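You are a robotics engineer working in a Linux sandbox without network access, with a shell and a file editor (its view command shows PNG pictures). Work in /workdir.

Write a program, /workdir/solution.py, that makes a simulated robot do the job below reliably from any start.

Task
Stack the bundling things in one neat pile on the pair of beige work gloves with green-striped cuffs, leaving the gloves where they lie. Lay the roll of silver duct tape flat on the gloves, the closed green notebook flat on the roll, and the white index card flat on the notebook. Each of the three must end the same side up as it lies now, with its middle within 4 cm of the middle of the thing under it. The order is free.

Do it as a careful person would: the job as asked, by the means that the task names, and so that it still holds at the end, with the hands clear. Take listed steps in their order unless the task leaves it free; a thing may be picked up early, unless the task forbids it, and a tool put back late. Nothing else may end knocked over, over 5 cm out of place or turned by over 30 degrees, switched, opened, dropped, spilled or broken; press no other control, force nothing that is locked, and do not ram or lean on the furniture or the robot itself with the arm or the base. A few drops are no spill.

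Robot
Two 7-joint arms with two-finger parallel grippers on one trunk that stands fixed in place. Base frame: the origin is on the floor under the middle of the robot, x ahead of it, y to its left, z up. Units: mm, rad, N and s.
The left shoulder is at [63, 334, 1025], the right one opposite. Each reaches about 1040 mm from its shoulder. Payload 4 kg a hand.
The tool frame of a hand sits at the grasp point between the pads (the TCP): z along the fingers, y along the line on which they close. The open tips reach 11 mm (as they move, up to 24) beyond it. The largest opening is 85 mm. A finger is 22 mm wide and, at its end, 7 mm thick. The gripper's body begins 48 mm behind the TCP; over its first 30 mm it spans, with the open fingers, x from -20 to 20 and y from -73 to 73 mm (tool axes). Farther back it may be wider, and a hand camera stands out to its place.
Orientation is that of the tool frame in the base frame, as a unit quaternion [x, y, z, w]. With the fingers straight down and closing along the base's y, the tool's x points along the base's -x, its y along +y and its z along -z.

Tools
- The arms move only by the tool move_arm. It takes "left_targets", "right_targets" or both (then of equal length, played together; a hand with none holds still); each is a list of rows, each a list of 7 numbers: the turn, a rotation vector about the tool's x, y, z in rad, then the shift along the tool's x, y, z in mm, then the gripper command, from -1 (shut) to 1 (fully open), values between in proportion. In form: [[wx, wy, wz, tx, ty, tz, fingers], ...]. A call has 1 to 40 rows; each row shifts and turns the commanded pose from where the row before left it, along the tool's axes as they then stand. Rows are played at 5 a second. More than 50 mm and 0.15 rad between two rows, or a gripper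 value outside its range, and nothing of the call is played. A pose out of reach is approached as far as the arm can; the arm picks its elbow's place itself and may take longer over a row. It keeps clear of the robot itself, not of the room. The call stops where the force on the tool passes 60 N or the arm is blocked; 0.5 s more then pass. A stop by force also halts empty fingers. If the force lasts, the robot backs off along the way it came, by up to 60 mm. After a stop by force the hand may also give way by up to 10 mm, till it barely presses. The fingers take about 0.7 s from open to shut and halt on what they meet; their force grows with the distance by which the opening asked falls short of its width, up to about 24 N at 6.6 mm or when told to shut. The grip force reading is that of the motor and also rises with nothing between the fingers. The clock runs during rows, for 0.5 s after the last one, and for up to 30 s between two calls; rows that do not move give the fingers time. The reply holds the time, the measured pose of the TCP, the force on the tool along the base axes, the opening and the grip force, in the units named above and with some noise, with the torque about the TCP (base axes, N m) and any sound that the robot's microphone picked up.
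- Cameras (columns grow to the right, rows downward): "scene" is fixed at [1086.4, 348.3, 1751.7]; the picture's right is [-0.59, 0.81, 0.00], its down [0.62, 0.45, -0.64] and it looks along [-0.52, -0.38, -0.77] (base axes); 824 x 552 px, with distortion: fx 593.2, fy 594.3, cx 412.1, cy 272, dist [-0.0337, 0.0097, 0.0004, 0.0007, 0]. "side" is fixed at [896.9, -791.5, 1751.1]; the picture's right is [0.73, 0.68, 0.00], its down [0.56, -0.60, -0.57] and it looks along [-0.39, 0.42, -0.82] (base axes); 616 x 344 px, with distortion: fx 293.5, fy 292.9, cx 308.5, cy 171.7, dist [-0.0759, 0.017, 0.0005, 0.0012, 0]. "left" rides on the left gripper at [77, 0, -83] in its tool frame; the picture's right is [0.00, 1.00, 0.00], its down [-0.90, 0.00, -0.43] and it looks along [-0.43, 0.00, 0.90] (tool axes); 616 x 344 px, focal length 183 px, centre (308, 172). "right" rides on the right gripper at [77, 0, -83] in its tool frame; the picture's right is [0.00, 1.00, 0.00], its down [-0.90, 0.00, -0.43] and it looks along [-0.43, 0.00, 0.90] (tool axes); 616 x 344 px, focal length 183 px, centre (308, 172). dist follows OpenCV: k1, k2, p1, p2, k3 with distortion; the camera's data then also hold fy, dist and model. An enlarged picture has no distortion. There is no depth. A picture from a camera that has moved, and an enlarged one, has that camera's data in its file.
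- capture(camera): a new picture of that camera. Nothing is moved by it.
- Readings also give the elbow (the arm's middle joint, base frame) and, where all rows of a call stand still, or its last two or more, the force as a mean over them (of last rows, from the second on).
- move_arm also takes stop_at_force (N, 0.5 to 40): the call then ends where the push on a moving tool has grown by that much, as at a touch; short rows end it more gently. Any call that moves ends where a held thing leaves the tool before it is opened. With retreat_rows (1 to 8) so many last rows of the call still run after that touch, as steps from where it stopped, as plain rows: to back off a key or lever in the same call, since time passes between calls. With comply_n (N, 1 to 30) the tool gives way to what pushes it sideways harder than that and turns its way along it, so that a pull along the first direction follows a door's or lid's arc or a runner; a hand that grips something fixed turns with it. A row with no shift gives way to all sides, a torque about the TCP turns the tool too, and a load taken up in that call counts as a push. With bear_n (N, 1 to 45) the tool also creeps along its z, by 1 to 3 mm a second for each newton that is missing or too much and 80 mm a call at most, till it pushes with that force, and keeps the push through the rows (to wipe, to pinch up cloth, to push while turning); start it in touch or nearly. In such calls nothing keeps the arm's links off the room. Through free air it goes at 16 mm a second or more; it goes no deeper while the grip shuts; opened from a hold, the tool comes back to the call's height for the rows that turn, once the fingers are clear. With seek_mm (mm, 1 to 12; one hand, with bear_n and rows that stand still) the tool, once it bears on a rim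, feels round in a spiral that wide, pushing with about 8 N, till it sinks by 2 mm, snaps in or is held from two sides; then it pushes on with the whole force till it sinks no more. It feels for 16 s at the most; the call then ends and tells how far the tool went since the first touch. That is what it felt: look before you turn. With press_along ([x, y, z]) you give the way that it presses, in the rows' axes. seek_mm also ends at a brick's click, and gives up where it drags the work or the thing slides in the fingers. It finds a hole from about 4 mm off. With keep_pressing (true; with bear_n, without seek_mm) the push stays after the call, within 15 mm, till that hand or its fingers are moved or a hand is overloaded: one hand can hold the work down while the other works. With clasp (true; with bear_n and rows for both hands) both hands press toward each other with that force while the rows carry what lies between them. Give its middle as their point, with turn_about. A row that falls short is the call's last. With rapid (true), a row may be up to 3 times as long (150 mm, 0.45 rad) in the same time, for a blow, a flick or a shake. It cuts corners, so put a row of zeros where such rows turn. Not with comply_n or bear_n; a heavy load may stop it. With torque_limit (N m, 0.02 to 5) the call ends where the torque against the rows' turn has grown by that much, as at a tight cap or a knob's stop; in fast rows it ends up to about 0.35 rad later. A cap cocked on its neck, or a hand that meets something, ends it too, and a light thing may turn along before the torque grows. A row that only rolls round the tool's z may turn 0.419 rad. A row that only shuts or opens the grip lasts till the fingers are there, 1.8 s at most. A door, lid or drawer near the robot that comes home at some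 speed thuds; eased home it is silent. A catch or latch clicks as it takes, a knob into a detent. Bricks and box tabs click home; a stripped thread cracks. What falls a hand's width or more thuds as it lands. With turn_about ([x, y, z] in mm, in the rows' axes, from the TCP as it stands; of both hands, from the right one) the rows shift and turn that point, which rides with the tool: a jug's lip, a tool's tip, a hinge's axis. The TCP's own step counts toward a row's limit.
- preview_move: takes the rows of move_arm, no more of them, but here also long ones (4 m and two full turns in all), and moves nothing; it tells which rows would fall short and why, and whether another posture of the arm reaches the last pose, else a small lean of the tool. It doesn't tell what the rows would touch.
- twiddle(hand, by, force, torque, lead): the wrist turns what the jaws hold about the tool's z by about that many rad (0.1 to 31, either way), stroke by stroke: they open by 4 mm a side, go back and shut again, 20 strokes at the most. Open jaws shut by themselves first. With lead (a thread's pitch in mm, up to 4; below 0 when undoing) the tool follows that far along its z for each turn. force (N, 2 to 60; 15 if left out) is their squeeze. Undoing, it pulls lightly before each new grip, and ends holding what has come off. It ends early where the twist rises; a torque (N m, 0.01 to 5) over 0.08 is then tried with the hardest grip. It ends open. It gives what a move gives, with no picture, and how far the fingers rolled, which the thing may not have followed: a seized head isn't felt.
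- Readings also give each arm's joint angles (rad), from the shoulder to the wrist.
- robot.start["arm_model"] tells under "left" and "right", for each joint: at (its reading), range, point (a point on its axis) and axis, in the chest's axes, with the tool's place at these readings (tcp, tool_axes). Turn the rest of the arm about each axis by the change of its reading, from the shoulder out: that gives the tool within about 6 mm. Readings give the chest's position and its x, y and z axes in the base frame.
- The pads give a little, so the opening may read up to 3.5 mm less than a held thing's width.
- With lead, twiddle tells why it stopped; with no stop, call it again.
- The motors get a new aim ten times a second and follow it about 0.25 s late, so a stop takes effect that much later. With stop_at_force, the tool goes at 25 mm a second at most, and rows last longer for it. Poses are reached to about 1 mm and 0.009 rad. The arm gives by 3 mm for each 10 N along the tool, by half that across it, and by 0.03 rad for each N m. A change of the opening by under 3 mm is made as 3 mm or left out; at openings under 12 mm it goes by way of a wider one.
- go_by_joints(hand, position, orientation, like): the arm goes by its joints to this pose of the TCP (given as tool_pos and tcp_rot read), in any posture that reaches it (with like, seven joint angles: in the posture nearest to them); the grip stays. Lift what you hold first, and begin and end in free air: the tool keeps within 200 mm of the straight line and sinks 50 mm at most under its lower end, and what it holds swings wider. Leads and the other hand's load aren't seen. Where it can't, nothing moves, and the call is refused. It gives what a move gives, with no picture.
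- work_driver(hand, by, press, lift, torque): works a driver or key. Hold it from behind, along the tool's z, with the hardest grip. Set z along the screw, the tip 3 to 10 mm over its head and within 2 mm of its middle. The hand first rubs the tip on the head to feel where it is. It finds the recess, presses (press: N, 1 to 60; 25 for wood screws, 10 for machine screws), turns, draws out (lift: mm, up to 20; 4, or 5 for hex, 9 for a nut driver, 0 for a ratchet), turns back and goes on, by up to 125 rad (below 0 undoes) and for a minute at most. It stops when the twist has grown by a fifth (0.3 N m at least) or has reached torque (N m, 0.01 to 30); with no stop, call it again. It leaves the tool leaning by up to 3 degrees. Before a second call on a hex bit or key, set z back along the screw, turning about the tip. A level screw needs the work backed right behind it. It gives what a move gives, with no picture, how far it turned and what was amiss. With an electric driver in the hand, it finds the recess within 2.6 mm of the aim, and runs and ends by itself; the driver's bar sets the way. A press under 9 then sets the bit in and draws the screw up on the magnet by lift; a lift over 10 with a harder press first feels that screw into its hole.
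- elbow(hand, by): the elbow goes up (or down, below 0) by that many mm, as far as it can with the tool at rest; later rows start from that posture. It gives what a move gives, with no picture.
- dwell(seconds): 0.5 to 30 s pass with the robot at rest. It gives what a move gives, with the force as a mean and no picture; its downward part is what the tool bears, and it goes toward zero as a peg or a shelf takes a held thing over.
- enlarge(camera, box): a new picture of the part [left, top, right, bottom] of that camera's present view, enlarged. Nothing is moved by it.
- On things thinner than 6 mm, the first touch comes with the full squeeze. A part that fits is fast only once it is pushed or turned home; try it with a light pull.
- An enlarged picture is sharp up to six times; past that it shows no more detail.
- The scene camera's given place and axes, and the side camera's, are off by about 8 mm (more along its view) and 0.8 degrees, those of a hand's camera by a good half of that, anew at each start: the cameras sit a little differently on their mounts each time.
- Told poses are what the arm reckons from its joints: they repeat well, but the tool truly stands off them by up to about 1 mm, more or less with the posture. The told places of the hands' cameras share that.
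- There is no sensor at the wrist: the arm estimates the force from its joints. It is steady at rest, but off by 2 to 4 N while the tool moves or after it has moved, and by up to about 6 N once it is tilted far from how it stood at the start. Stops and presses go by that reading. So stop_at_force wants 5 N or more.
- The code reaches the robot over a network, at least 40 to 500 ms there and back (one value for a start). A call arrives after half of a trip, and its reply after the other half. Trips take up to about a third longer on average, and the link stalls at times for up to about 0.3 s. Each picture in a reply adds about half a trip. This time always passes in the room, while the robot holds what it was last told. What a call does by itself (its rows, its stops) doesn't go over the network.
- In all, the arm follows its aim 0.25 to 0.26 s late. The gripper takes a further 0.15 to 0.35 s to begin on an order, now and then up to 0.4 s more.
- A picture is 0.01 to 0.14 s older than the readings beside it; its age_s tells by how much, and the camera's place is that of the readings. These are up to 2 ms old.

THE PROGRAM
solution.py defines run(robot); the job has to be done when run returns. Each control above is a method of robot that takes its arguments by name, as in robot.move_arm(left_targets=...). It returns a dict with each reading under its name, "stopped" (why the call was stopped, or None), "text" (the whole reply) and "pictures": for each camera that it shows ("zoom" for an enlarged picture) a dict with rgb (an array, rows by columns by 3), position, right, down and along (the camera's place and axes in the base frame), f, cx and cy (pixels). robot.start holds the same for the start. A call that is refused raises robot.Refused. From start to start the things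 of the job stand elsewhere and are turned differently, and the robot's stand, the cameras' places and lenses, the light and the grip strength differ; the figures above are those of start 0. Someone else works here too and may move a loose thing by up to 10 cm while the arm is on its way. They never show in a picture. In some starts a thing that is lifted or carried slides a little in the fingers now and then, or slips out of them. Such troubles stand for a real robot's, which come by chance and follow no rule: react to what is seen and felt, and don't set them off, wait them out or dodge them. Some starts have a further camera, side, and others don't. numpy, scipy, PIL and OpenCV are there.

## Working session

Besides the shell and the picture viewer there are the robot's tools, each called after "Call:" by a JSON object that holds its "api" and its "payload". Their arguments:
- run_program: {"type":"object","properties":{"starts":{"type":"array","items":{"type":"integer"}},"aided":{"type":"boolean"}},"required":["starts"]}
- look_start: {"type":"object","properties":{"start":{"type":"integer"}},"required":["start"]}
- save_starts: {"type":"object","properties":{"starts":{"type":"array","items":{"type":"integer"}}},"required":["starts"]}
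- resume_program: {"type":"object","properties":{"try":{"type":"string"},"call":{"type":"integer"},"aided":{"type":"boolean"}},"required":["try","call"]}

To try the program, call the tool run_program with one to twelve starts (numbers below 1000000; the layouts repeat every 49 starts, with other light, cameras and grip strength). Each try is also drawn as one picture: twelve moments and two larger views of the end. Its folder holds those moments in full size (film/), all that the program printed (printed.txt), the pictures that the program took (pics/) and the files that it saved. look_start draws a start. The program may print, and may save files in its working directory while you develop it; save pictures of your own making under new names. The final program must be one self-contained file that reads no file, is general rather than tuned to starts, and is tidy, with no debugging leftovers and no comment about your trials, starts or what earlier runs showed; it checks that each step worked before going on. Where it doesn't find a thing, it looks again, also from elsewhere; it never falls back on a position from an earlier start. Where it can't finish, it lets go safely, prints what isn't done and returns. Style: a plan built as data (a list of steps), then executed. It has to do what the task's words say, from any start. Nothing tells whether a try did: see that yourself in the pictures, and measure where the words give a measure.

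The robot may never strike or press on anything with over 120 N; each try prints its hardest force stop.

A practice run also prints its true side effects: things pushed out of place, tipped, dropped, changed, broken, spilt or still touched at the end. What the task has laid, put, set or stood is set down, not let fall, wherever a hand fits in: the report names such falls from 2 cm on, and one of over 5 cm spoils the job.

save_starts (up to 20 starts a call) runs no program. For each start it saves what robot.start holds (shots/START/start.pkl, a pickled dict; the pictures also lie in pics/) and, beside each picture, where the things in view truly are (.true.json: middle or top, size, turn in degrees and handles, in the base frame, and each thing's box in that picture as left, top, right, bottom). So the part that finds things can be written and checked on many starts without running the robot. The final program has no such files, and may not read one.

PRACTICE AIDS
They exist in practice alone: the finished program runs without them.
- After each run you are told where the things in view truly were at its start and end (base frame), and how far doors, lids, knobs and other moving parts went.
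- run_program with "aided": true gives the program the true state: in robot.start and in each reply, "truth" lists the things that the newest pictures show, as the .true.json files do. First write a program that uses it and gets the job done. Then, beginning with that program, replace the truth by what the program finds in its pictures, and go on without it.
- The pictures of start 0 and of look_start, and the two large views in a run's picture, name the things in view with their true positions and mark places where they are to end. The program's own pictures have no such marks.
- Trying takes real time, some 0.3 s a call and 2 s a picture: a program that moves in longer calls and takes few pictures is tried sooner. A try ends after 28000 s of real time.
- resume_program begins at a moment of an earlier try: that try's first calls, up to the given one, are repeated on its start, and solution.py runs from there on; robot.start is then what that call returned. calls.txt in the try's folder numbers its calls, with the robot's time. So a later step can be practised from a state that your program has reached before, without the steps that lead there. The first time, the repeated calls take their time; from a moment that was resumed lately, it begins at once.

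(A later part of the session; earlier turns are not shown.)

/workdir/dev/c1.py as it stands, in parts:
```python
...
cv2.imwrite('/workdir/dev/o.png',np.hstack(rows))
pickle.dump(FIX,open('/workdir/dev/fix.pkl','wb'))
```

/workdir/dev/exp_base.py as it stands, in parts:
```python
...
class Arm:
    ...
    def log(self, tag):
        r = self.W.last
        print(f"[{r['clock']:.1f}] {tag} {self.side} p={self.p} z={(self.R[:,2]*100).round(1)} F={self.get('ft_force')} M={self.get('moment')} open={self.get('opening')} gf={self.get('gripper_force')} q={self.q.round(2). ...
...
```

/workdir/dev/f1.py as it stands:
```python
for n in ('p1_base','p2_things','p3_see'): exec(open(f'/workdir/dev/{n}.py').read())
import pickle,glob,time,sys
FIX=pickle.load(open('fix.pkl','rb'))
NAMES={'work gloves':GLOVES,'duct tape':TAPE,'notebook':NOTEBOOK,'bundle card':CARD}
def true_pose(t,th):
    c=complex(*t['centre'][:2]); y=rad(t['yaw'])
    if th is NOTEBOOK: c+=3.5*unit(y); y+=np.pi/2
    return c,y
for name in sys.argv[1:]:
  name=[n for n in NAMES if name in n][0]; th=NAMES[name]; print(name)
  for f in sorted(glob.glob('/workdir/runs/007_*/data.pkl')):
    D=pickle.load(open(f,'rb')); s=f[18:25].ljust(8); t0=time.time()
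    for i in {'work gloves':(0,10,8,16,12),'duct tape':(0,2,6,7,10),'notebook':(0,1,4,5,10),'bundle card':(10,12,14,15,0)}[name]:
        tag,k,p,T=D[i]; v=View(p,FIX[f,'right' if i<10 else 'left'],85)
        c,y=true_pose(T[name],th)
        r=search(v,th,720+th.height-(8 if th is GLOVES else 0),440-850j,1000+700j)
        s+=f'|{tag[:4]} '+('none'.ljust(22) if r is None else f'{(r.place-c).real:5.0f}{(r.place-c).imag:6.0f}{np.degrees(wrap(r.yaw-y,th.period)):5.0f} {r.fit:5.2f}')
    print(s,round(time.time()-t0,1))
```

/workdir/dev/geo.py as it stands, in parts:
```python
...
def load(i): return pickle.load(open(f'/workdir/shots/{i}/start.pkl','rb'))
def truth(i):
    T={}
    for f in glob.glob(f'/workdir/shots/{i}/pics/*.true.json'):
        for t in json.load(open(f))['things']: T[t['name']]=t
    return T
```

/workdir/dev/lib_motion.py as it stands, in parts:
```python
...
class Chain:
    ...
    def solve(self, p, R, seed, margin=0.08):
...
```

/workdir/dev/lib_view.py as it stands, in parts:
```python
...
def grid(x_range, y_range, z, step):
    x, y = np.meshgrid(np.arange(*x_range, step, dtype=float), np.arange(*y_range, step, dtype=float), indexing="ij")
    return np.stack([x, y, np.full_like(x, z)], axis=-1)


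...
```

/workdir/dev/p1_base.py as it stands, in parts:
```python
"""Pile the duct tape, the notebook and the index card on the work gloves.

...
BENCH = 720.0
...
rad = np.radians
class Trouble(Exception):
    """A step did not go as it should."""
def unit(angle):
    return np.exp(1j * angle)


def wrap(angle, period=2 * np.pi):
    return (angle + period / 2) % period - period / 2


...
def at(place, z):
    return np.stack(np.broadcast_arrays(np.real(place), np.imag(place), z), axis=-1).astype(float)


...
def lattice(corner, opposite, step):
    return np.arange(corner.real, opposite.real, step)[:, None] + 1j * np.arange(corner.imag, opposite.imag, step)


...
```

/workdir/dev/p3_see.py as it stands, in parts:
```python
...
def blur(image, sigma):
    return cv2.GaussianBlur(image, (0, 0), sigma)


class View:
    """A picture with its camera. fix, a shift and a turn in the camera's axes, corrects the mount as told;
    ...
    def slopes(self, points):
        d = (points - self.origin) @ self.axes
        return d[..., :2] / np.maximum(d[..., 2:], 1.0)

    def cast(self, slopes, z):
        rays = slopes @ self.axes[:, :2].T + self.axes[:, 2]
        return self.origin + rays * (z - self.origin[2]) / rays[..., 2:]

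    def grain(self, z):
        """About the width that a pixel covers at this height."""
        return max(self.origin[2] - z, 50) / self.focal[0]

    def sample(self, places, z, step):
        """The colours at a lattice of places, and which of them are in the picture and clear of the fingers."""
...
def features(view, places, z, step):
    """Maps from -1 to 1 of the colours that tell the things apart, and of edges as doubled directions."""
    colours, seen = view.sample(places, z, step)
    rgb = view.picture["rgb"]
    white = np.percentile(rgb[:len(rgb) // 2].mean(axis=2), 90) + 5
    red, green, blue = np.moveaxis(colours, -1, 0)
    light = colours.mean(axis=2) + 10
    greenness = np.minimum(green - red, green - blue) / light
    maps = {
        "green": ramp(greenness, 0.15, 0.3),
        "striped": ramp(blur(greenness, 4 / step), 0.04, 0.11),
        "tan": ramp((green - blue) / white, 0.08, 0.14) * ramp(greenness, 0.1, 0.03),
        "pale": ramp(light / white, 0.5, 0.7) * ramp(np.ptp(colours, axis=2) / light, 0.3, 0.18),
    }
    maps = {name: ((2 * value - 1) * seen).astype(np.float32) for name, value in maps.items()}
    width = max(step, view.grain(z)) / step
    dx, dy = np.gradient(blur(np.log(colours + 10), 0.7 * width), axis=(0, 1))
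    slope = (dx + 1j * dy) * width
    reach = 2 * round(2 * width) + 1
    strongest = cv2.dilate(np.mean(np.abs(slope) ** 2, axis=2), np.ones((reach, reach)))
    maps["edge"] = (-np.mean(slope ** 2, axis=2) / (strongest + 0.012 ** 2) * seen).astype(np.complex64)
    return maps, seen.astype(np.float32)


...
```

View /workdir/dev/o.png

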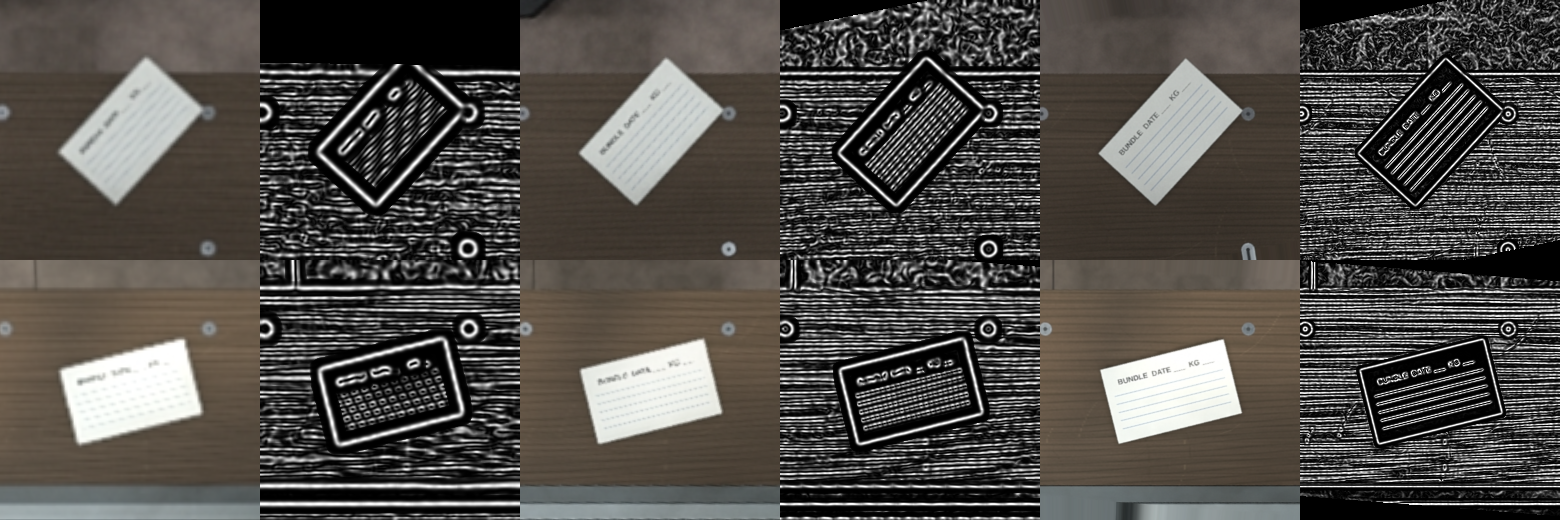

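```bash
cd /workdir/dev; python - <<'EOF'
s=open('p3_see.py').read()
old=s[s.index("    width = max(step, view.grain(z)) / step"):s.index("    return maps, seen.astype")]
new='''    width = max(step, view.grain(z), 2.4) / step
    dx, dy = np.gradient(blur(colours, 0.75 * width), axis=(0, 1))
    slope = (dx + 1j * dy) * width
    reach = 2 * round(2 * width) + 1
    strongest = cv2.dilate(np.mean(np.abs(slope) ** 2, axis=2), np.ones((reach, reach)))
    maps["edge"] = (-np.mean(slope ** 2, axis=2) / (strongest + (0.009 * white) ** 2) * seen).astype(np.complex64)
'''
s=s.replace(old,new)
s+='''
def patch_matches(first, second, places, usable, reach):
    """Spots of the bench that two views show alike: the spot in each, and the directions that the match fixes."""
    step, size = abs(places[1, 0] - places[0, 0]), 24
    images, masks = [], []
    for view in (first, second):
        colours, seen = view.sample(places, BENCH, step)
        grey = np.log(colours.mean(axis=2) + 10)
        images.append(blur(grey, 0.8) - blur(grey, 3))
        masks.append(seen & usable)
    found = []
    for i, j in product(*(range(reach, extent - size - reach, size // 2) for extent in places.shape)):
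        inner = np.s_[i:i + size, j:j + size]
        outer = np.s_[i - reach:i + size + reach, j - reach:j + size + reach]
        if not (masks[0][inner].all() and masks[1][outer].all()) or images[0][inner].std() < 0.008:
            continue
        score = cv2.matchTemplate(images[1][outer], images[0][inner], cv2.TM_CCOEFF_NORMED)
        u, v = np.unravel_index(np.argmax(score - 1e-3 * np.hypot(*np.indices(score.shape) - reach)), score.shape)
        if score[u, v] < 0.75 or min(u, v) == 0 or max(u, v) == 2 * reach:
            continue
        s = score[u - 1:u + 2, v - 1:v + 2]
        slope = np.array([s[2, 1] - s[0, 1], s[1, 2] - s[1, 0]]) / 2
        mixed = (s[2, 2] + s[0, 0] - s[0, 2] - s[2, 0]) / 4
        curve = -np.array([[s[2, 1] + s[0, 1] - 2 * s[1, 1], mixed], [mixed, s[1, 2] + s[1, 0] - 2 * s[1, 1]]])
        sharpness, ways = np.linalg.eigh(curve)
        if sharpness[1] > 0.05:
            shift = np.array([u, v]) - reach + np.linalg.solve(curve + 0.02 * np.eye(2), slope)
            here = places[i + size // 2, j + size // 2]
            found.append((here, here + complex(*shift) * step, ways.T * (sharpness > 0.35 * sharpness[1])[:, None]))
    return found


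def calibrate(pictures, places, usable):
    """The correction of a hand camera's mount that makes its pictures of the bare bench agree."""
    fix = np.zeros(6)
    spread = np.array([3.0, 3.0, 5.0, 0.006, 0.006, 0.006])
    for reach, softness in ((12, 2.0), (4, 0.6)):
        views = [View(picture, fix, OPEN) for picture in pictures]
        pairs = []
        for m, n in combinations(range(len(views)), 2):
            found = patch_matches(views[m], views[n], places, usable, reach)
            if found:
                here, there, ways = map(np.array, zip(*found))
                pairs.append((m, n, views[m].slopes(at(here, BENCH)), views[n].slopes(at(there, BENCH)), ways))

        def misses(guess):
            tried = [View(picture, guess) for picture in pictures]
            gaps = [np.einsum("kij,kj->ki", ways, (tried[m].cast(a, BENCH) - tried[n].cast(b, BENCH))[:, :2]).ravel()
                    for m, n, a, b, ways in pairs]
            return np.concatenate(gaps + [softness * guess / spread])

        fix = least_squares(misses, fix, x_scale=spread, loss="cauchy", f_scale=softness).x
    return fix


def find_edge(views, y):
    """The x of the bench's front edge near this y: the near side of the brown plank that runs along it."""
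    places = lattice(complex(330, y - 300), complex(860, y + 300), 1.0)[:, ::4]
    span, steps = 6, []
    for view in views:
        colours, seen = view.sample(places, BENCH, 1.0)
        means = cv2.blur(colours, (1, span), anchor=(0, 0))
        change = (means[span:] - means[:-span]) / colours[seen].mean()
        known = seen[span:] & seen[:-span] & np.roll(seen, -span, axis=0)[span:] & (places[span:].real < view.origin[0] + 400)
        steps.append(np.where(known[..., None], change, np.nan))
    steps = np.concatenate(steps, axis=1)
    typical = np.array([np.nanmedian(row, axis=0) if np.isfinite(row).sum() > 90 else np.zeros(3) for row in steps])
    return places[span:, 0].real - 0.5, typical

'''
open('p3_see.py','w').write(s)
b=open('p1_base.py').read().replace("UP = np","OPEN = 85.0\nUP = np"); open('p1_base.py','w').write(b)
EOF
cat > c2.py <<'EOF'
for n in ('p1_base','p2_things','p3_see'): exec(open(f'/workdir/dev/{n}.py').read())
import pickle,glob,time
import matplotlib; matplotlib.use('Agg'); import matplotlib.pyplot as plt
np.set_printoptions(precision=1,suppress=True,linewidth=150)
FIX={}; fig,ax=plt.subplots(10,2,figsize=(18,12))
for q,f in enumerate(sorted(glob.glob('/workdir/runs/007_*/data.pkl'))):
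    D=pickle.load(open(f,'rb')); T=D[0][3]
    for side,s,i0 in (('right',-1,0),('left',1,10)):
        pics=[D[i0+k][2] for k in range(4)]
        E=490
        places=lattice(complex(470,s*300-450),complex(900,s*300+450),2.0)
        usable=np.ones(places.shape,bool)
        for n,r in (('work gloves',185),('duct tape',130),('notebook',150)): usable&=np.abs(places-complex(*T[n]['centre'][:2]))>r
        fix=calibrate(pics,places,usable); FIX[f,side]=fix
        print(f[14:26],side,fix[:3],np.degrees(fix[3:]).round(2).tolist())
        x,t=find_edge([View(p,fix,85) for p in pics[1:]],s*400)
        for c,cc in enumerate('rgb'): ax[q,int(s>0)].plot(x,t[:,c],cc)
        ax[q,int(s>0)].set_xticks([440,490,540,640,690,740]); ax[q,int(s>0)].grid()
plt.tight_layout(); plt.savefig('o.png',dpi=90)
pickle.dump(FIX,open('/workdir/dev/fix.pkl','wb'))
EOF
python c2.py; python f1.py tape card note
```

```text
duct tape
start1/ |cal0    -4    -2    2  0.94|cal2   -32  -419   -2  0.39|near     0     1   -1  0.90|zoom     0     1    0  0.87|cal0     0     1   -1  1.00 0.2
start15 |cal0    -4     4   -1  0.77|cal2    -4     4    2  0.77|near    -1     3    1  0.74|zoom    -1     3    1  0.74|cal0   -35    93    2  0.54 0.2
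start22 |cal0     1     0    0  1.01|cal2     1     0    0  1.00|near     1     1    2  1.01|zoom     1     1    2  1.01|cal0    -1     1    0  0.99 0.2
start26 |cal0     0     1   -0  0.90|cal2     1     0   -0  0.94|near     1     0    1  0.95|zoom     1     0   -0  0.98|cal0   105   262    2  0.12 0.2
start28 |cal0    -3     0   -0  0.93|cal2    -3    -1   -0  0.91|near    -2     0   -0  0.97|zoom    -2     0    2  0.94|cal0   -31    94   -0  0.49 0.2
start3/ |cal0    -5    -4    0  0.57|cal2     4   -10    2  0.38|near     4     4    2  0.49|zoom     5     4   -2  0.54|cal0    -2     3    1  0.97 0.2
start31 |cal0    -2    -2   -1  0.66|cal2    -4    -4   -1  0.56|near    -1    -1   -1  0.60|zoom    -1    -1   -1  0.66|cal0   131   154    0  0.16 0.2
start34 |cal0    -8    -3   -2  0.74|cal2    -9   -10    2  0.94|near     0    -2    1  0.63|zoom     0    -2    1  0.60|cal0     2    -5    0  0.97 0.2
start37 |cal0     0     1   -1  0.97|cal2     0     0   -1  0.98|near     1     1    2  1.01|zoom     1     1    2  1.03|cal0    -2     0   -1  0.99 0.2
start8/ |cal0    -2     1   -1  0.88|cal2    -1    -1    2  0.73|near     2     2    2  0.81|zoom     1     2   -2  0.81|cal0    -2     1    1  0.99 0.2
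bundle card
start1/ |cal0     0     0    0  1.02|cal2     0     0    0  1.04|near     0     0    0  1.02|zoom     0     0    0  1.06|cal0    -5   -10    0  0.97 1.1
start15 |cal0     1    -1    0  1.09|cal2     1    -1    0  1.13|near     1    -1    0  1.14|zoom     1    -1    0  1.19|cal0   115  -106    0  0.68 1.0
start22 |cal0    -1     0    0  1.00|cal2    -1     0    0  1.03|near    -1     0    0  1.04|zoom    -1     0    0  1.04|cal0     1     1    0  0.99 1.0
start26 |cal0     0     0    0  0.98|cal2     0     1    0  1.08|near     0     1    0  1.06|zoom     0     1    0  1.05|cal0     5  -904  -80  0.51 1.0
start28 |cal0     1     0   -0  0.99|cal2     1     1   -0  1.07|near     1     1   -0  1.09|zoom     1     1   -0  1.13|cal0     0    -1   -0  1.01 1.0
start3/ |cal0    -1     0    1  0.98|cal2    -1     0    0  0.98|near    -1     0    0  0.98|zoom    -1    -1    0  0.97|cal0   -25   -37    2  0.42 1.0
start31 |cal0    -1     0   -1  0.87|cal2    -1     0    0  0.97|near    -1     0    0  0.95|zoom    -1     0    0  1.00|cal0    -9 -1277   73  0.43 1.0
start34 |cal0     0     0    0  0.84|cal2   244  -179   42  0.45|near     1     1    0  0.82|zoom     2     0    0  0.86|cal0    -7   -27    1  0.90 1.0
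start37 |cal0     1    -2   -1  0.93|cal2     1    -3   -1  1.01|near     1    -2   -1  0.98|zoom     1    -2   -1  1.00|cal0  -349 -1232   83  0.71 1.0
start8/ |cal0    -2     0   -0  1.05|cal2  -133   153  -22  0.54|near    -2     0   -0  1.11|zoom    -2     0    1  1.10|cal0   -13   -14    1  0.90 1.0
notebook
start1/ |cal0     1    -1    1  0.78|cal1     1    -1    1  0.70|near     3     2    1  0.70|zoom     2     3    1  0.69|cal0    -0     3    1  0.84 2.0
start15 |cal0     0     3    1  0.76|cal1     4     6    0  0.82|near     1    -0    0  0.56|zoom     2    -1    0  0.56|cal0    -1     1    0  0.69 2.0
start22 |cal0     2     1    0  0.95|cal1   -27    35  -90  0.60|near     1    -0    0  0.97|zoom     1    -0    0  0.98|cal0    -2     4    0  0.45 1.9
start26 |cal0     2     1    0  0.96|cal1   359  -214   16  0.26|near     2     0    0  0.97|zoom     2    -1    0  0.95|cal0   279   534  -15  0.20 2.0
start28 |cal0    -2     2   -0  0.85|cal1   118    74  -72  0.19|near    -2    -0   -0  0.90|zoom    -2    -0   -0  0.91|cal0   263  1010  -52  0.25 2.0
start3/ |cal0     5    12    2  0.54|cal1   281  -117   -4  0.28|near    -8     4    1  0.33|zoom     9     1    1  0.30|cal0   -25  1068   46  0.17 2.1
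start31 |cal0     2     3    0  0.91|cal1   151   587   36  0.20|near    -2    -3    0  0.64|zoom     1    -4    0  0.64|cal0   202   847   18  0.14 2.1
start34 |cal0     3    15    2  0.51|cal1    -3   601  -42  0.17|near    -6     4    1  0.45|zoom    -4     7    1  0.45|cal0   231  1074   48  0.19 2.2
start37 |cal0     2     2    0  0.89|cal1   250   362    1  0.13|near     1     1    0  0.95|zoom     1     1    0  0.96|cal0  -142  1000  -89  0.34 2.1
start8/ |cal0     0    -3    0  1.00|cal1     5     0    1  0.73|near     4     2    1  0.73|zoom     4     2    1  0.67|cal0    -1     3    0  0.99 2.2Traceback (most recent call last):
  File "/workdir/dev/c2.py", line 3, in <module>
    import matplotlib; matplotlib.use('Agg'); import matplotlib.pyplot as plt
    ^^^^^^^^^^^^^^^^^
ModuleNotFoundError: No module named 'matplotlib'
```

```bash
cd /workdir/dev; cat > c2.py <<'EOF'
for n in ('p1_base','p2_things','p3_see'): exec(open(f'/workdir/dev/{n}.py').read())
import pickle,glob,time
np.set_printoptions(precision=1,suppress=True,linewidth=150)
FIX={}; im=np.full((1000,1640,3),255,np.uint8)
for q,f in enumerate(sorted(glob.glob('/workdir/runs/007_*/data.pkl'))):
    D=pickle.load(open(f,'rb')); T=D[0][3]
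    for side,s,i0 in (('right',-1,0),('left',1,10)):
        pics=[D[i0+k][2] for k in range(4)]
        places=lattice(complex(470,s*300-450),complex(900,s*300+450),2.0)
        usable=np.ones(places.shape,bool)
        for n,r in (('work gloves',185),('duct tape',130),('notebook',150)): usable&=np.abs(places-complex(*T[n]['centre'][:2]))>r
        fix=calibrate(pics,places,usable); FIX[f,side]=fix
        print(f[14:26],side,fix[:3],np.degrees(fix[3:]).round(2).tolist())
        x,t=find_edge([View(p,fix,85) for p in pics[1:]],s*400)
        for k in (440,490,540,640,690,740): cv2.line(im,(int((k-330)*1.5+820*(s>0)),q*100),(int((k-330)*1.5+820*(s>0)),q*100+95),(200,200,200),1)
        for c,cc in enumerate([(0,0,255),(0,160,0),(255,0,0)]):
            cv2.polylines(im,[np.c_[(x-330)*1.5+820*(s>0),q*100+50-t[:,c]*110].astype(np.int32)],False,cc)
cv2.imwrite('o.png',im)
pickle.dump(FIX,open('/workdir/dev/fix.pkl','wb'))
EOF
python c2.py; python f1.py tape note | cut -c1-120
```

```text
007_start1/d right [ 4.3 -2.1 -0.2] [0.05, 0.26, 0.25]
007_start1/d left [1.1 2.4 0. ] [0.05, 0.15, 0.35]
007_start15/ right [  0.2   0.3 -10.1] [-0.05, -0.18, -0.34]
007_start15/ left [-1.2  6.1 -0.4] [0.18, 0.28, -0.03]
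007_start22/ right [ 4.7  0.2 -0.4] [-0.09, -0.59, -0.25]
007_start22/ left [-2.6  2.3  0.5] [-0.18, 0.06, -0.3]
007_start26/ right [-1.  -1.5  2.1] [-0.07, 0.11, -0.2]
007_start26/ left [-1.2 -0.3  1.4] [-0.38, 0.11, -0.18]
007_start28/ right [-2.6 -1.8 -6.9] [0.96, 0.06, -0.05]
007_start28/ left [-1.   0.5 -1.1] [-0.45, 0.12, -0.02]
007_start3/d right [-3.2 -1.1 -3.4] [0.04, -0.07, -0.13]
007_start3/d left [-1.  -0.6 -3.3] [-0.45, 0.1, -0.03]
007_start31/ right [ 2.5 -0.7  4.6] [-0.38, 0.46, 0.82]
007_start31/ left [1.4 1.4 4.8] [-0.16, 0.19, -0.51]
007_start34/ right [ 1.4 -5.7  1.5] [0.04, 0.09, 0.12]
007_start34/ left [ 4.  -3.9  1.6] [0.08, 0.14, 0.68]
007_start37/ right [-1.7 -3.9  4.4] [0.14, -0.47, -0.05]
007_start37/ left [-0.6  1.1  8.5] [-0.12, 0.01, 0.19]
007_start8/d right [-0.7 -3.7 10.7] [0.04, -0.03, 0.22]
007_start8/d left [ 1.4  4.1 -1.9] [0.15, 0.62, 0.32]
duct tape
start1/ |cal0     0     0   -1  0.94|cal2   -30  -425    1  0.37|near     1     1    0  0.96|zoom     1     1   -1  0.95
start15 |cal0     0     0    2  0.91|cal2     0     0   -1  0.85|near     0     1   -1  0.99|zoom     0     1   -1  0.98
start22 |cal0     2     1    0  1.00|cal2     1     1    0  1.00|near     1     1    2  1.02|zoom     1     1    2  1.02
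start26 |cal0     0     0    1  0.90|cal2     1     0   -0  0.95|near     1     0    1  0.95|zoom     1     0   -0  0.98
start28 |cal0    -3     0   -0  0.93|cal2    -3     0    2  0.91|near    -2     0   -0  0.96|zoom    -3     0   -0  0.94
start3/ |cal0     0     2   -1  0.96|cal2    -1     2   -2  0.96|near     0     2    1  0.98|zoom     0     2   -1  1.02
start31 |cal0     1    -1    2  0.74|cal2     1     0    0  0.82|near     1     0    0  0.81|zoom     1     0    0  0.88
start34 |cal0    -1    -1    0  0.98|cal2    -2    -1   -2  1.03|near    -1     1    0  1.02|zoom     0     1    0  0.96
start37 |cal0     1     1   -1  0.98|cal2     1     1   -1  0.98|near     1     1    2  1.02|zoom     1     1    2  1.04
start8/ |cal0    -1     0   -1  0.96|cal2    -1    -2    2  0.92|near    -1     1    2  0.91|zoom    -1     1   -1  0.93
notebook
start1/ |cal0     1     1    1  0.86|cal1     1     1    1  0.87|near     2     1    1  0.84|zoom     1     1    1  0.84
start15 |cal0     0     1    0  0.91|cal1     1     4    0  0.84|near     0     1    0  0.89|zoom     0     1    0  0.91
start22 |cal0     2    -0    0  0.94|cal1     3     2    0  0.61|near     2    -0    0  0.98|zoom     2    -0    0  0.98
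start26 |cal0     1     1    0  0.94|cal1   239   281  -25  0.16|near     1     0    0  0.98|zoom     1     0    0  0.96
start28 |cal0    -2     2   -0  0.85|cal1   118    74  -72  0.19|near    -2    -0   -0  0.89|zoom    -2    -0   -0  0.91
start3/ |cal0    -1     2    0  0.85|cal1   177    59   46  0.21|near    -1     1    0  0.86|zoom    -1     2    0  0.87
start31 |cal0     0    -3    0  0.85|cal1   151    83   86  0.21|near     1    -1    0  0.93|zoom     1    -1    0  0.94
start34 |cal0    -1     2    0  0.74|cal1    22   573   47  0.11|near    -5    -2    0  0.82|zoom    -2    -0    0  0.84
start37 |cal0     2     2    0  0.88|cal1   250   362    1  0.13|near     1     0    0  0.96|zoom     1     0    0  0.96
start8/ |cal0     1    -1    0  1.04|cal1     2     0    0  0.90|near     0     0    0  0.87|zoom     1     0    0  0.82
```

View /workdir/dev/o.png

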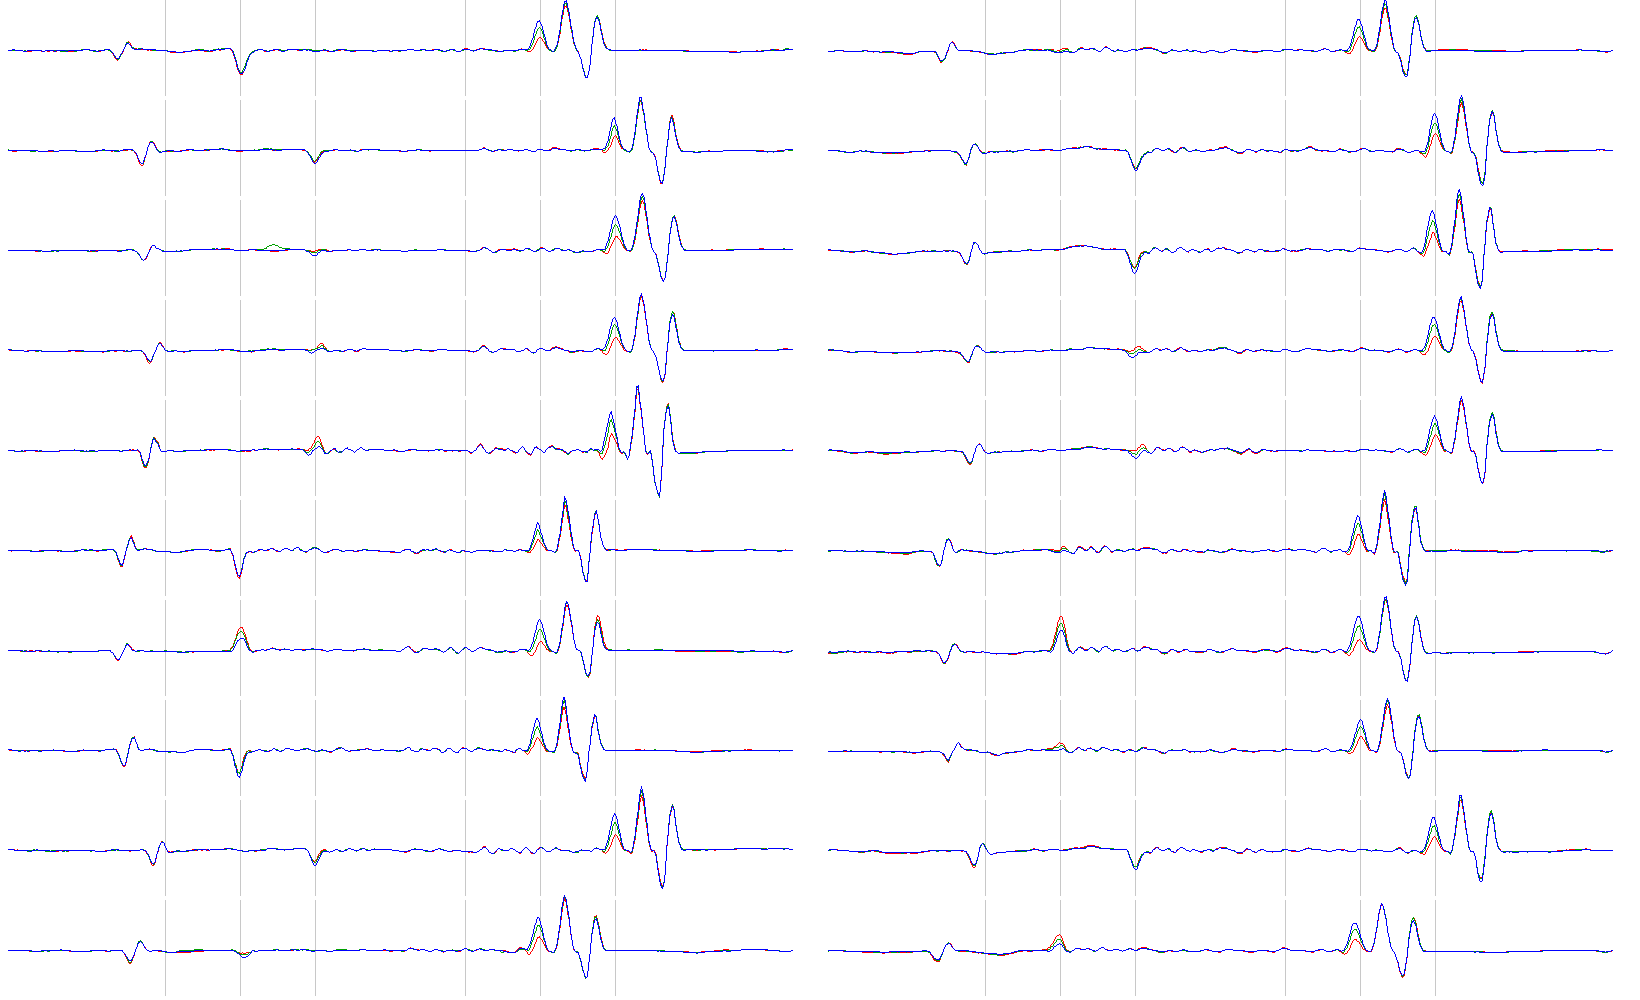

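```bash
cd /workdir/dev; python - <<'EOF'
s=open('p3_see.py').read()
s=s[:s.index("def find_edge")]+'''def find_edge(views, y):
    """The x of the bench's front edge near this y. The edge itself can look like the floor behind it, so it is
    reckoned from the line where the brown plank meets the grey top."""
    places = lattice(complex(450, y - 300), complex(950, y + 300), 1.0)[:, ::4]
    rises = []
    for view in views:
        colours, seen = view.sample(places, BENCH, 1.0)
        blueness = (colours[..., 2] - colours[..., 0]) / colours.mean()
        rises.append(np.where(seen, np.gradient(blur(blueness, 2.5), axis=0), np.nan))
    rise = np.array([np.nanmedian(row) if np.isfinite(row).sum() > 30 else 0.0 for row in np.hstack(rises)])
    if rise.max() < 0.004:
        raise Trouble("the bench's edge is not in sight")
    line = np.abs(np.arange(len(rise)) - np.argmax(rise)) < 5
    return np.average(places[line, 0].real, weights=np.maximum(rise[line], 0) ** 2) - PLANK

'''
open('p3_see.py','w').write(s)
b=open('p1_base.py').read().replace("OPEN = 85.0\n","PLANK = 200.0\nOPEN = 85.0\n"); open('p1_base.py','w').write(b)
EOF
cat > t2.py <<'EOF'
for n in ('p1_base','p2_things','p3_see'): exec(open(f'/workdir/dev/{n}.py').read())
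import pickle,glob,geo
FIX=pickle.load(open('fix.pkl','rb'))
for f in sorted(glob.glob('/workdir/runs/007_*/data.pkl')):
    D=pickle.load(open(f,'rb'))
    print([round(find_edge([View(D[i0+k][2],FIX[f,side],85) for k in range(4)],s*400),1) for side,s,i0 in (('right',-1,0),('left',1,10))],end=' ')
print()
def tilt(P,z,side):
    sh=np.array([63,334*side,1025.]); h=np.angle(P-complex(*sh[:2]))
    for t in range(0,70,1):
        w=at(P-309.5*np.sin(rad(t))*unit(h),z+309.5*np.cos(rad(t)))
        if np.linalg.norm(w-sh)<=722: return t
    return 99
L={}
for i in range(40):
    d=geo.load(i); T=geo.truth(i)
    try: e=find_edge([View(d['pictures'][k]) for k in d['pictures'] if k in('scene','side')],0)
    except Trouble: e=0
    E=min((440,490,540),key=lambda k:abs(k-e))
    P={n:complex(*T[n]['centre'][:2]) for n in T}; L[i]=(E,T)
    g,t,nb,c=[P[n] for n in ['work gloves','duct tape','notebook','bundle card']]
    print(f"{i:2d} E{E} {e-E:4.0f} gl {g.real-E:4.0f} {g.imag:4.0f} {T['work gloves']['yaw']:4.0f} tape {t.real-E:4.0f} {t.imag:4.0f} nb {nb.real-E:4.0f} {nb.imag:4.0f} {wrap(T['notebook']['yaw']+90-40,180):4.0f} card {c.real-E:4.0f} {c.imag:4.0f} {wrap(T['bundle card']['yaw']+40,180):4.0f} | R {tilt(t,755,-1)},{tilt(g,790,-1)} L {tilt(t,755,1)},{tilt(g,790,1)} card {tilt(c,745,1)} nb {tilt(nb,745,-1)}")
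pickle.dump(L,open('layouts.pkl','wb'))
print(d['arm_model']['left']['range'])
EOF
python t2.py
```

```text
[np.float64(488.2), np.float64(488.0)] [np.float64(538.1), np.float64(538.8)] [np.float64(539.2), np.float64(537.2)] [np.float64(538.6), np.float64(538.0)] [np.float64(536.0), np.float64(538.7)] [np.float64(488.2), np.float64(487.7)] [np.float64(489.0), np.float64(488.1)] [np.float64(487.2), np.float64(489.1)] [np.float64(538.9), np.float64(538.0)] [np.float64(487.8), np.float64(485.8)] 
 0 E490   -1 gl  244 -116    3 tape  371 -438 nb  116 -400  -76 card   49  359   29 | R 16,0 L 99,17 card 0 nb 0
 1 E490   -5 gl  296   -2  164 tape  406 -181 nb  102 -263    3 card  268  186   56 | R 24,15 L 60,15 card 0 nb 0
 2 E490   10 gl  153  206  134 tape  108  -94 nb   67 -324  -44 card  264  552   77 | R 0,14 L 0,0 card 1 nb 0
 3 E490   -2 gl   81  -53   91 tape  190 -282 nb  129 -570  -86 card  273  278  -39 | R 0,0 L 29,0 card 0 nb 0
 4 E490   -4 gl  134    4  -51 tape  184 -366 nb   92 -597  -45 card  375  287  -76 | R 0,0 L 43,0 card 16 nb 0
 5 E490    5 gl  122  140 -170 tape  329 -436 nb   68 -271  -37 card  199  394  -52 | R 8,2 L 99,0 card 0 nb 0
 6 E490   -0 gl  260 -130 -154 tape  336 -369 nb  154 -517   41 card  103  516  -58 | R 8,0 L 99,21 card 0 nb 0
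 7 E440    1 gl  148  -70   53 tape  301 -407 nb  141 -663   33 card  212  140   64 | R 0,0 L 99,0 card 0 nb 0
 8 E490  -10 gl  273   67  132 tape  288 -307 nb   76 -255  -41 card  385  314  -28 | R 0,17 L 52,6 card 17 nb 0
 9 E490    7 gl  294  126   -9 tape  247 -491 nb   70 -433  -48 card   66  409  -70 | R 0,26 L 99,6 card 0 nb 0
10 E440   -1 gl  105 -183   -8 tape  325 -366 nb  110 -628   56 card  152  449  -73 | R 0,0 L 68,0 card 0 nb 0
11 E490   -7 gl  288  157  -73 tape  163 -206 nb   74 -468  -55 card  165  517  -51 | R 0,29 L 15,4 card 0 nb 0
12 E540    2 gl  183  227 -162 tape  194 -132 nb  187 -357   61 card   96  456  -87 | R 0,28 L 18,0 card 0 nb 0
13 E540   -8 gl  203   88  122 tape  377 -448 nb  131 -490   40 card  346  369   74 | R 27,16 L 99,1 card 20 nb 0
14 E540   16 gl  189  -71  -90 tape  380 -154 nb  246 -486   44 card  235  371   62 | R 30,0 L 64,12 card 0 nb 4
15 E540   -0 gl  225 -143  164 tape  320 -424 nb   85 -451  -68 card  150  444  -50 | R 16,2 L 99,25 card 0 nb 0
16 E490    6 gl  327   56 -109 tape  272 -393 nb   70 -365   76 card  236  335  -16 | R 0,25 L 99,16 card 0 nb 0
17 E540   -9 gl   63  -59   93 tape  368 -215 nb   70 -322  -48 card  321  432   18 | R 26,0 L 99,0 card 16 nb 0
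18 E490   -1 gl  310  108  144 tape  240 -228 nb   53 -554   45 card  284  354  -85 | R 0,27 L 30,10 card 0 nb 0
19 E540  -10 gl  174  -41   -3 tape  217 -245 nb  190 -451  -63 card  311  338  -15 | R 0,0 L 37,7 card 13 nb 0
20 E490   -2 gl  121 -118 -113 tape  367 -385 nb  145 -435   16 card  274  208  -76 | R 14,0 L 99,0 card 0 nb 0
21 E440   -9 gl  130   17  -45 tape  399 -138 nb  144 -623   -9 card  267  436   23 | R 15,0 L 38,0 card 0 nb 0
22 E540    5 gl  294   20 -166 tape  257 -201 nb   53 -487   47 card  223  412   63 | R 5,25 L 38,22 card 0 nb 0
23 E490  -10 gl  282   12  -48 tape  303 -450 nb   77 -569  -87 card  142  254    6 | R 4,14 L 99,12 card 0 nb 0
24 E440   22 gl  336   25   94 tape  268 -423 nb   79 -325   -1 card  123  518  -60 | R 0,15 L 99,11 card 0 nb 0
25 E540  -15 gl  207   85 -173 tape  199 -482 nb   63 -310   57 card  161  422   45 | R 0,16 L 99,2 card 0 nb 0
26 E540  -11 gl  324  -67  -82 tape  285 -470 nb   72 -558   75 card  296  555  -60 | R 10,24 L 99,35 card 16 nb 0
27 E540  -10 gl  261   98   -6 tape  395  -69 nb  105 -296  -90 card  289  526   83 | R 38,26 L 52,11 card 13 nb 0
28 E540   -8 gl  326   20 -122 tape  306 -402 nb   76 -590   12 card  103  287  -36 | R 13,31 L 99,28 card 0 nb 0
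29 E540    5 gl  162   80  163 tape  187 -212 nb  132 -605  -46 card   91  318   52 | R 0,8 L 27,0 card 0 nb 0
30 E490   -8 gl  296   73  130 tape  367 -297 nb  166 -420   57 card  357  297   72 | R 14,21 L 99,10 card 12 nb 0
31 E490    2 gl  120 -122 -163 tape  283 -374 nb   70 -605   32 card  263  497   57 | R 0,0 L 99,0 card 0 nb 0
32 E540  -13 gl  119  -17   81 tape  373 -442 nb  130 -419  -78 card  323  289  -68 | R 26,0 L 99,0 card 15 nb 0
33 E490   -1 gl  105  -85 -141 tape  264 -482 nb   64 -491   32 card  152  288   57 | R 0,0 L 99,0 card 0 nb 0
34 E490    9 gl  126 -267  177 tape  365 -243 nb   85 -699  -88 card   58  443   -2 | R 15,0 L 60,19 card 0 nb 0
35 E490  -12 gl   80 -210   69 tape  296 -308 nb  141 -573  -10 card  322  144   82 | R 1,0 L 54,5 card 10 nb 0
36 E440   -2 gl  153   43  -28 tape  336 -267 nb   84 -490   88 card  357  279   11 | R 0,0 L 44,0 card 3 nb 0
37 E540    0 gl  285  191  164 tape  192 -202 nb   69 -672  -41 card  275  559   47 | R 0,42 L 26,11 card 12 nb 0
38 E540  -14 gl   71 -209   81 tape  336 -411 nb   81 -566  -10 card  266  514  -70 | R 18,0 L 99,10 card 8 nb 0
39 E490   -7 gl  135   19  109 tape  230 -274 nb   74 -414  -57 card  295  504   33 | R 0,0 L 35,0 card 4 nb 0
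[[-3.05433, 3.05433], [-2.19911, 2.19911], [-3.05433, 3.05433], [0.03491, 2.53073], [-3.05433, 3.05433], [-2.04204, 2.04204], [-3.05433, 3.05433]]
```

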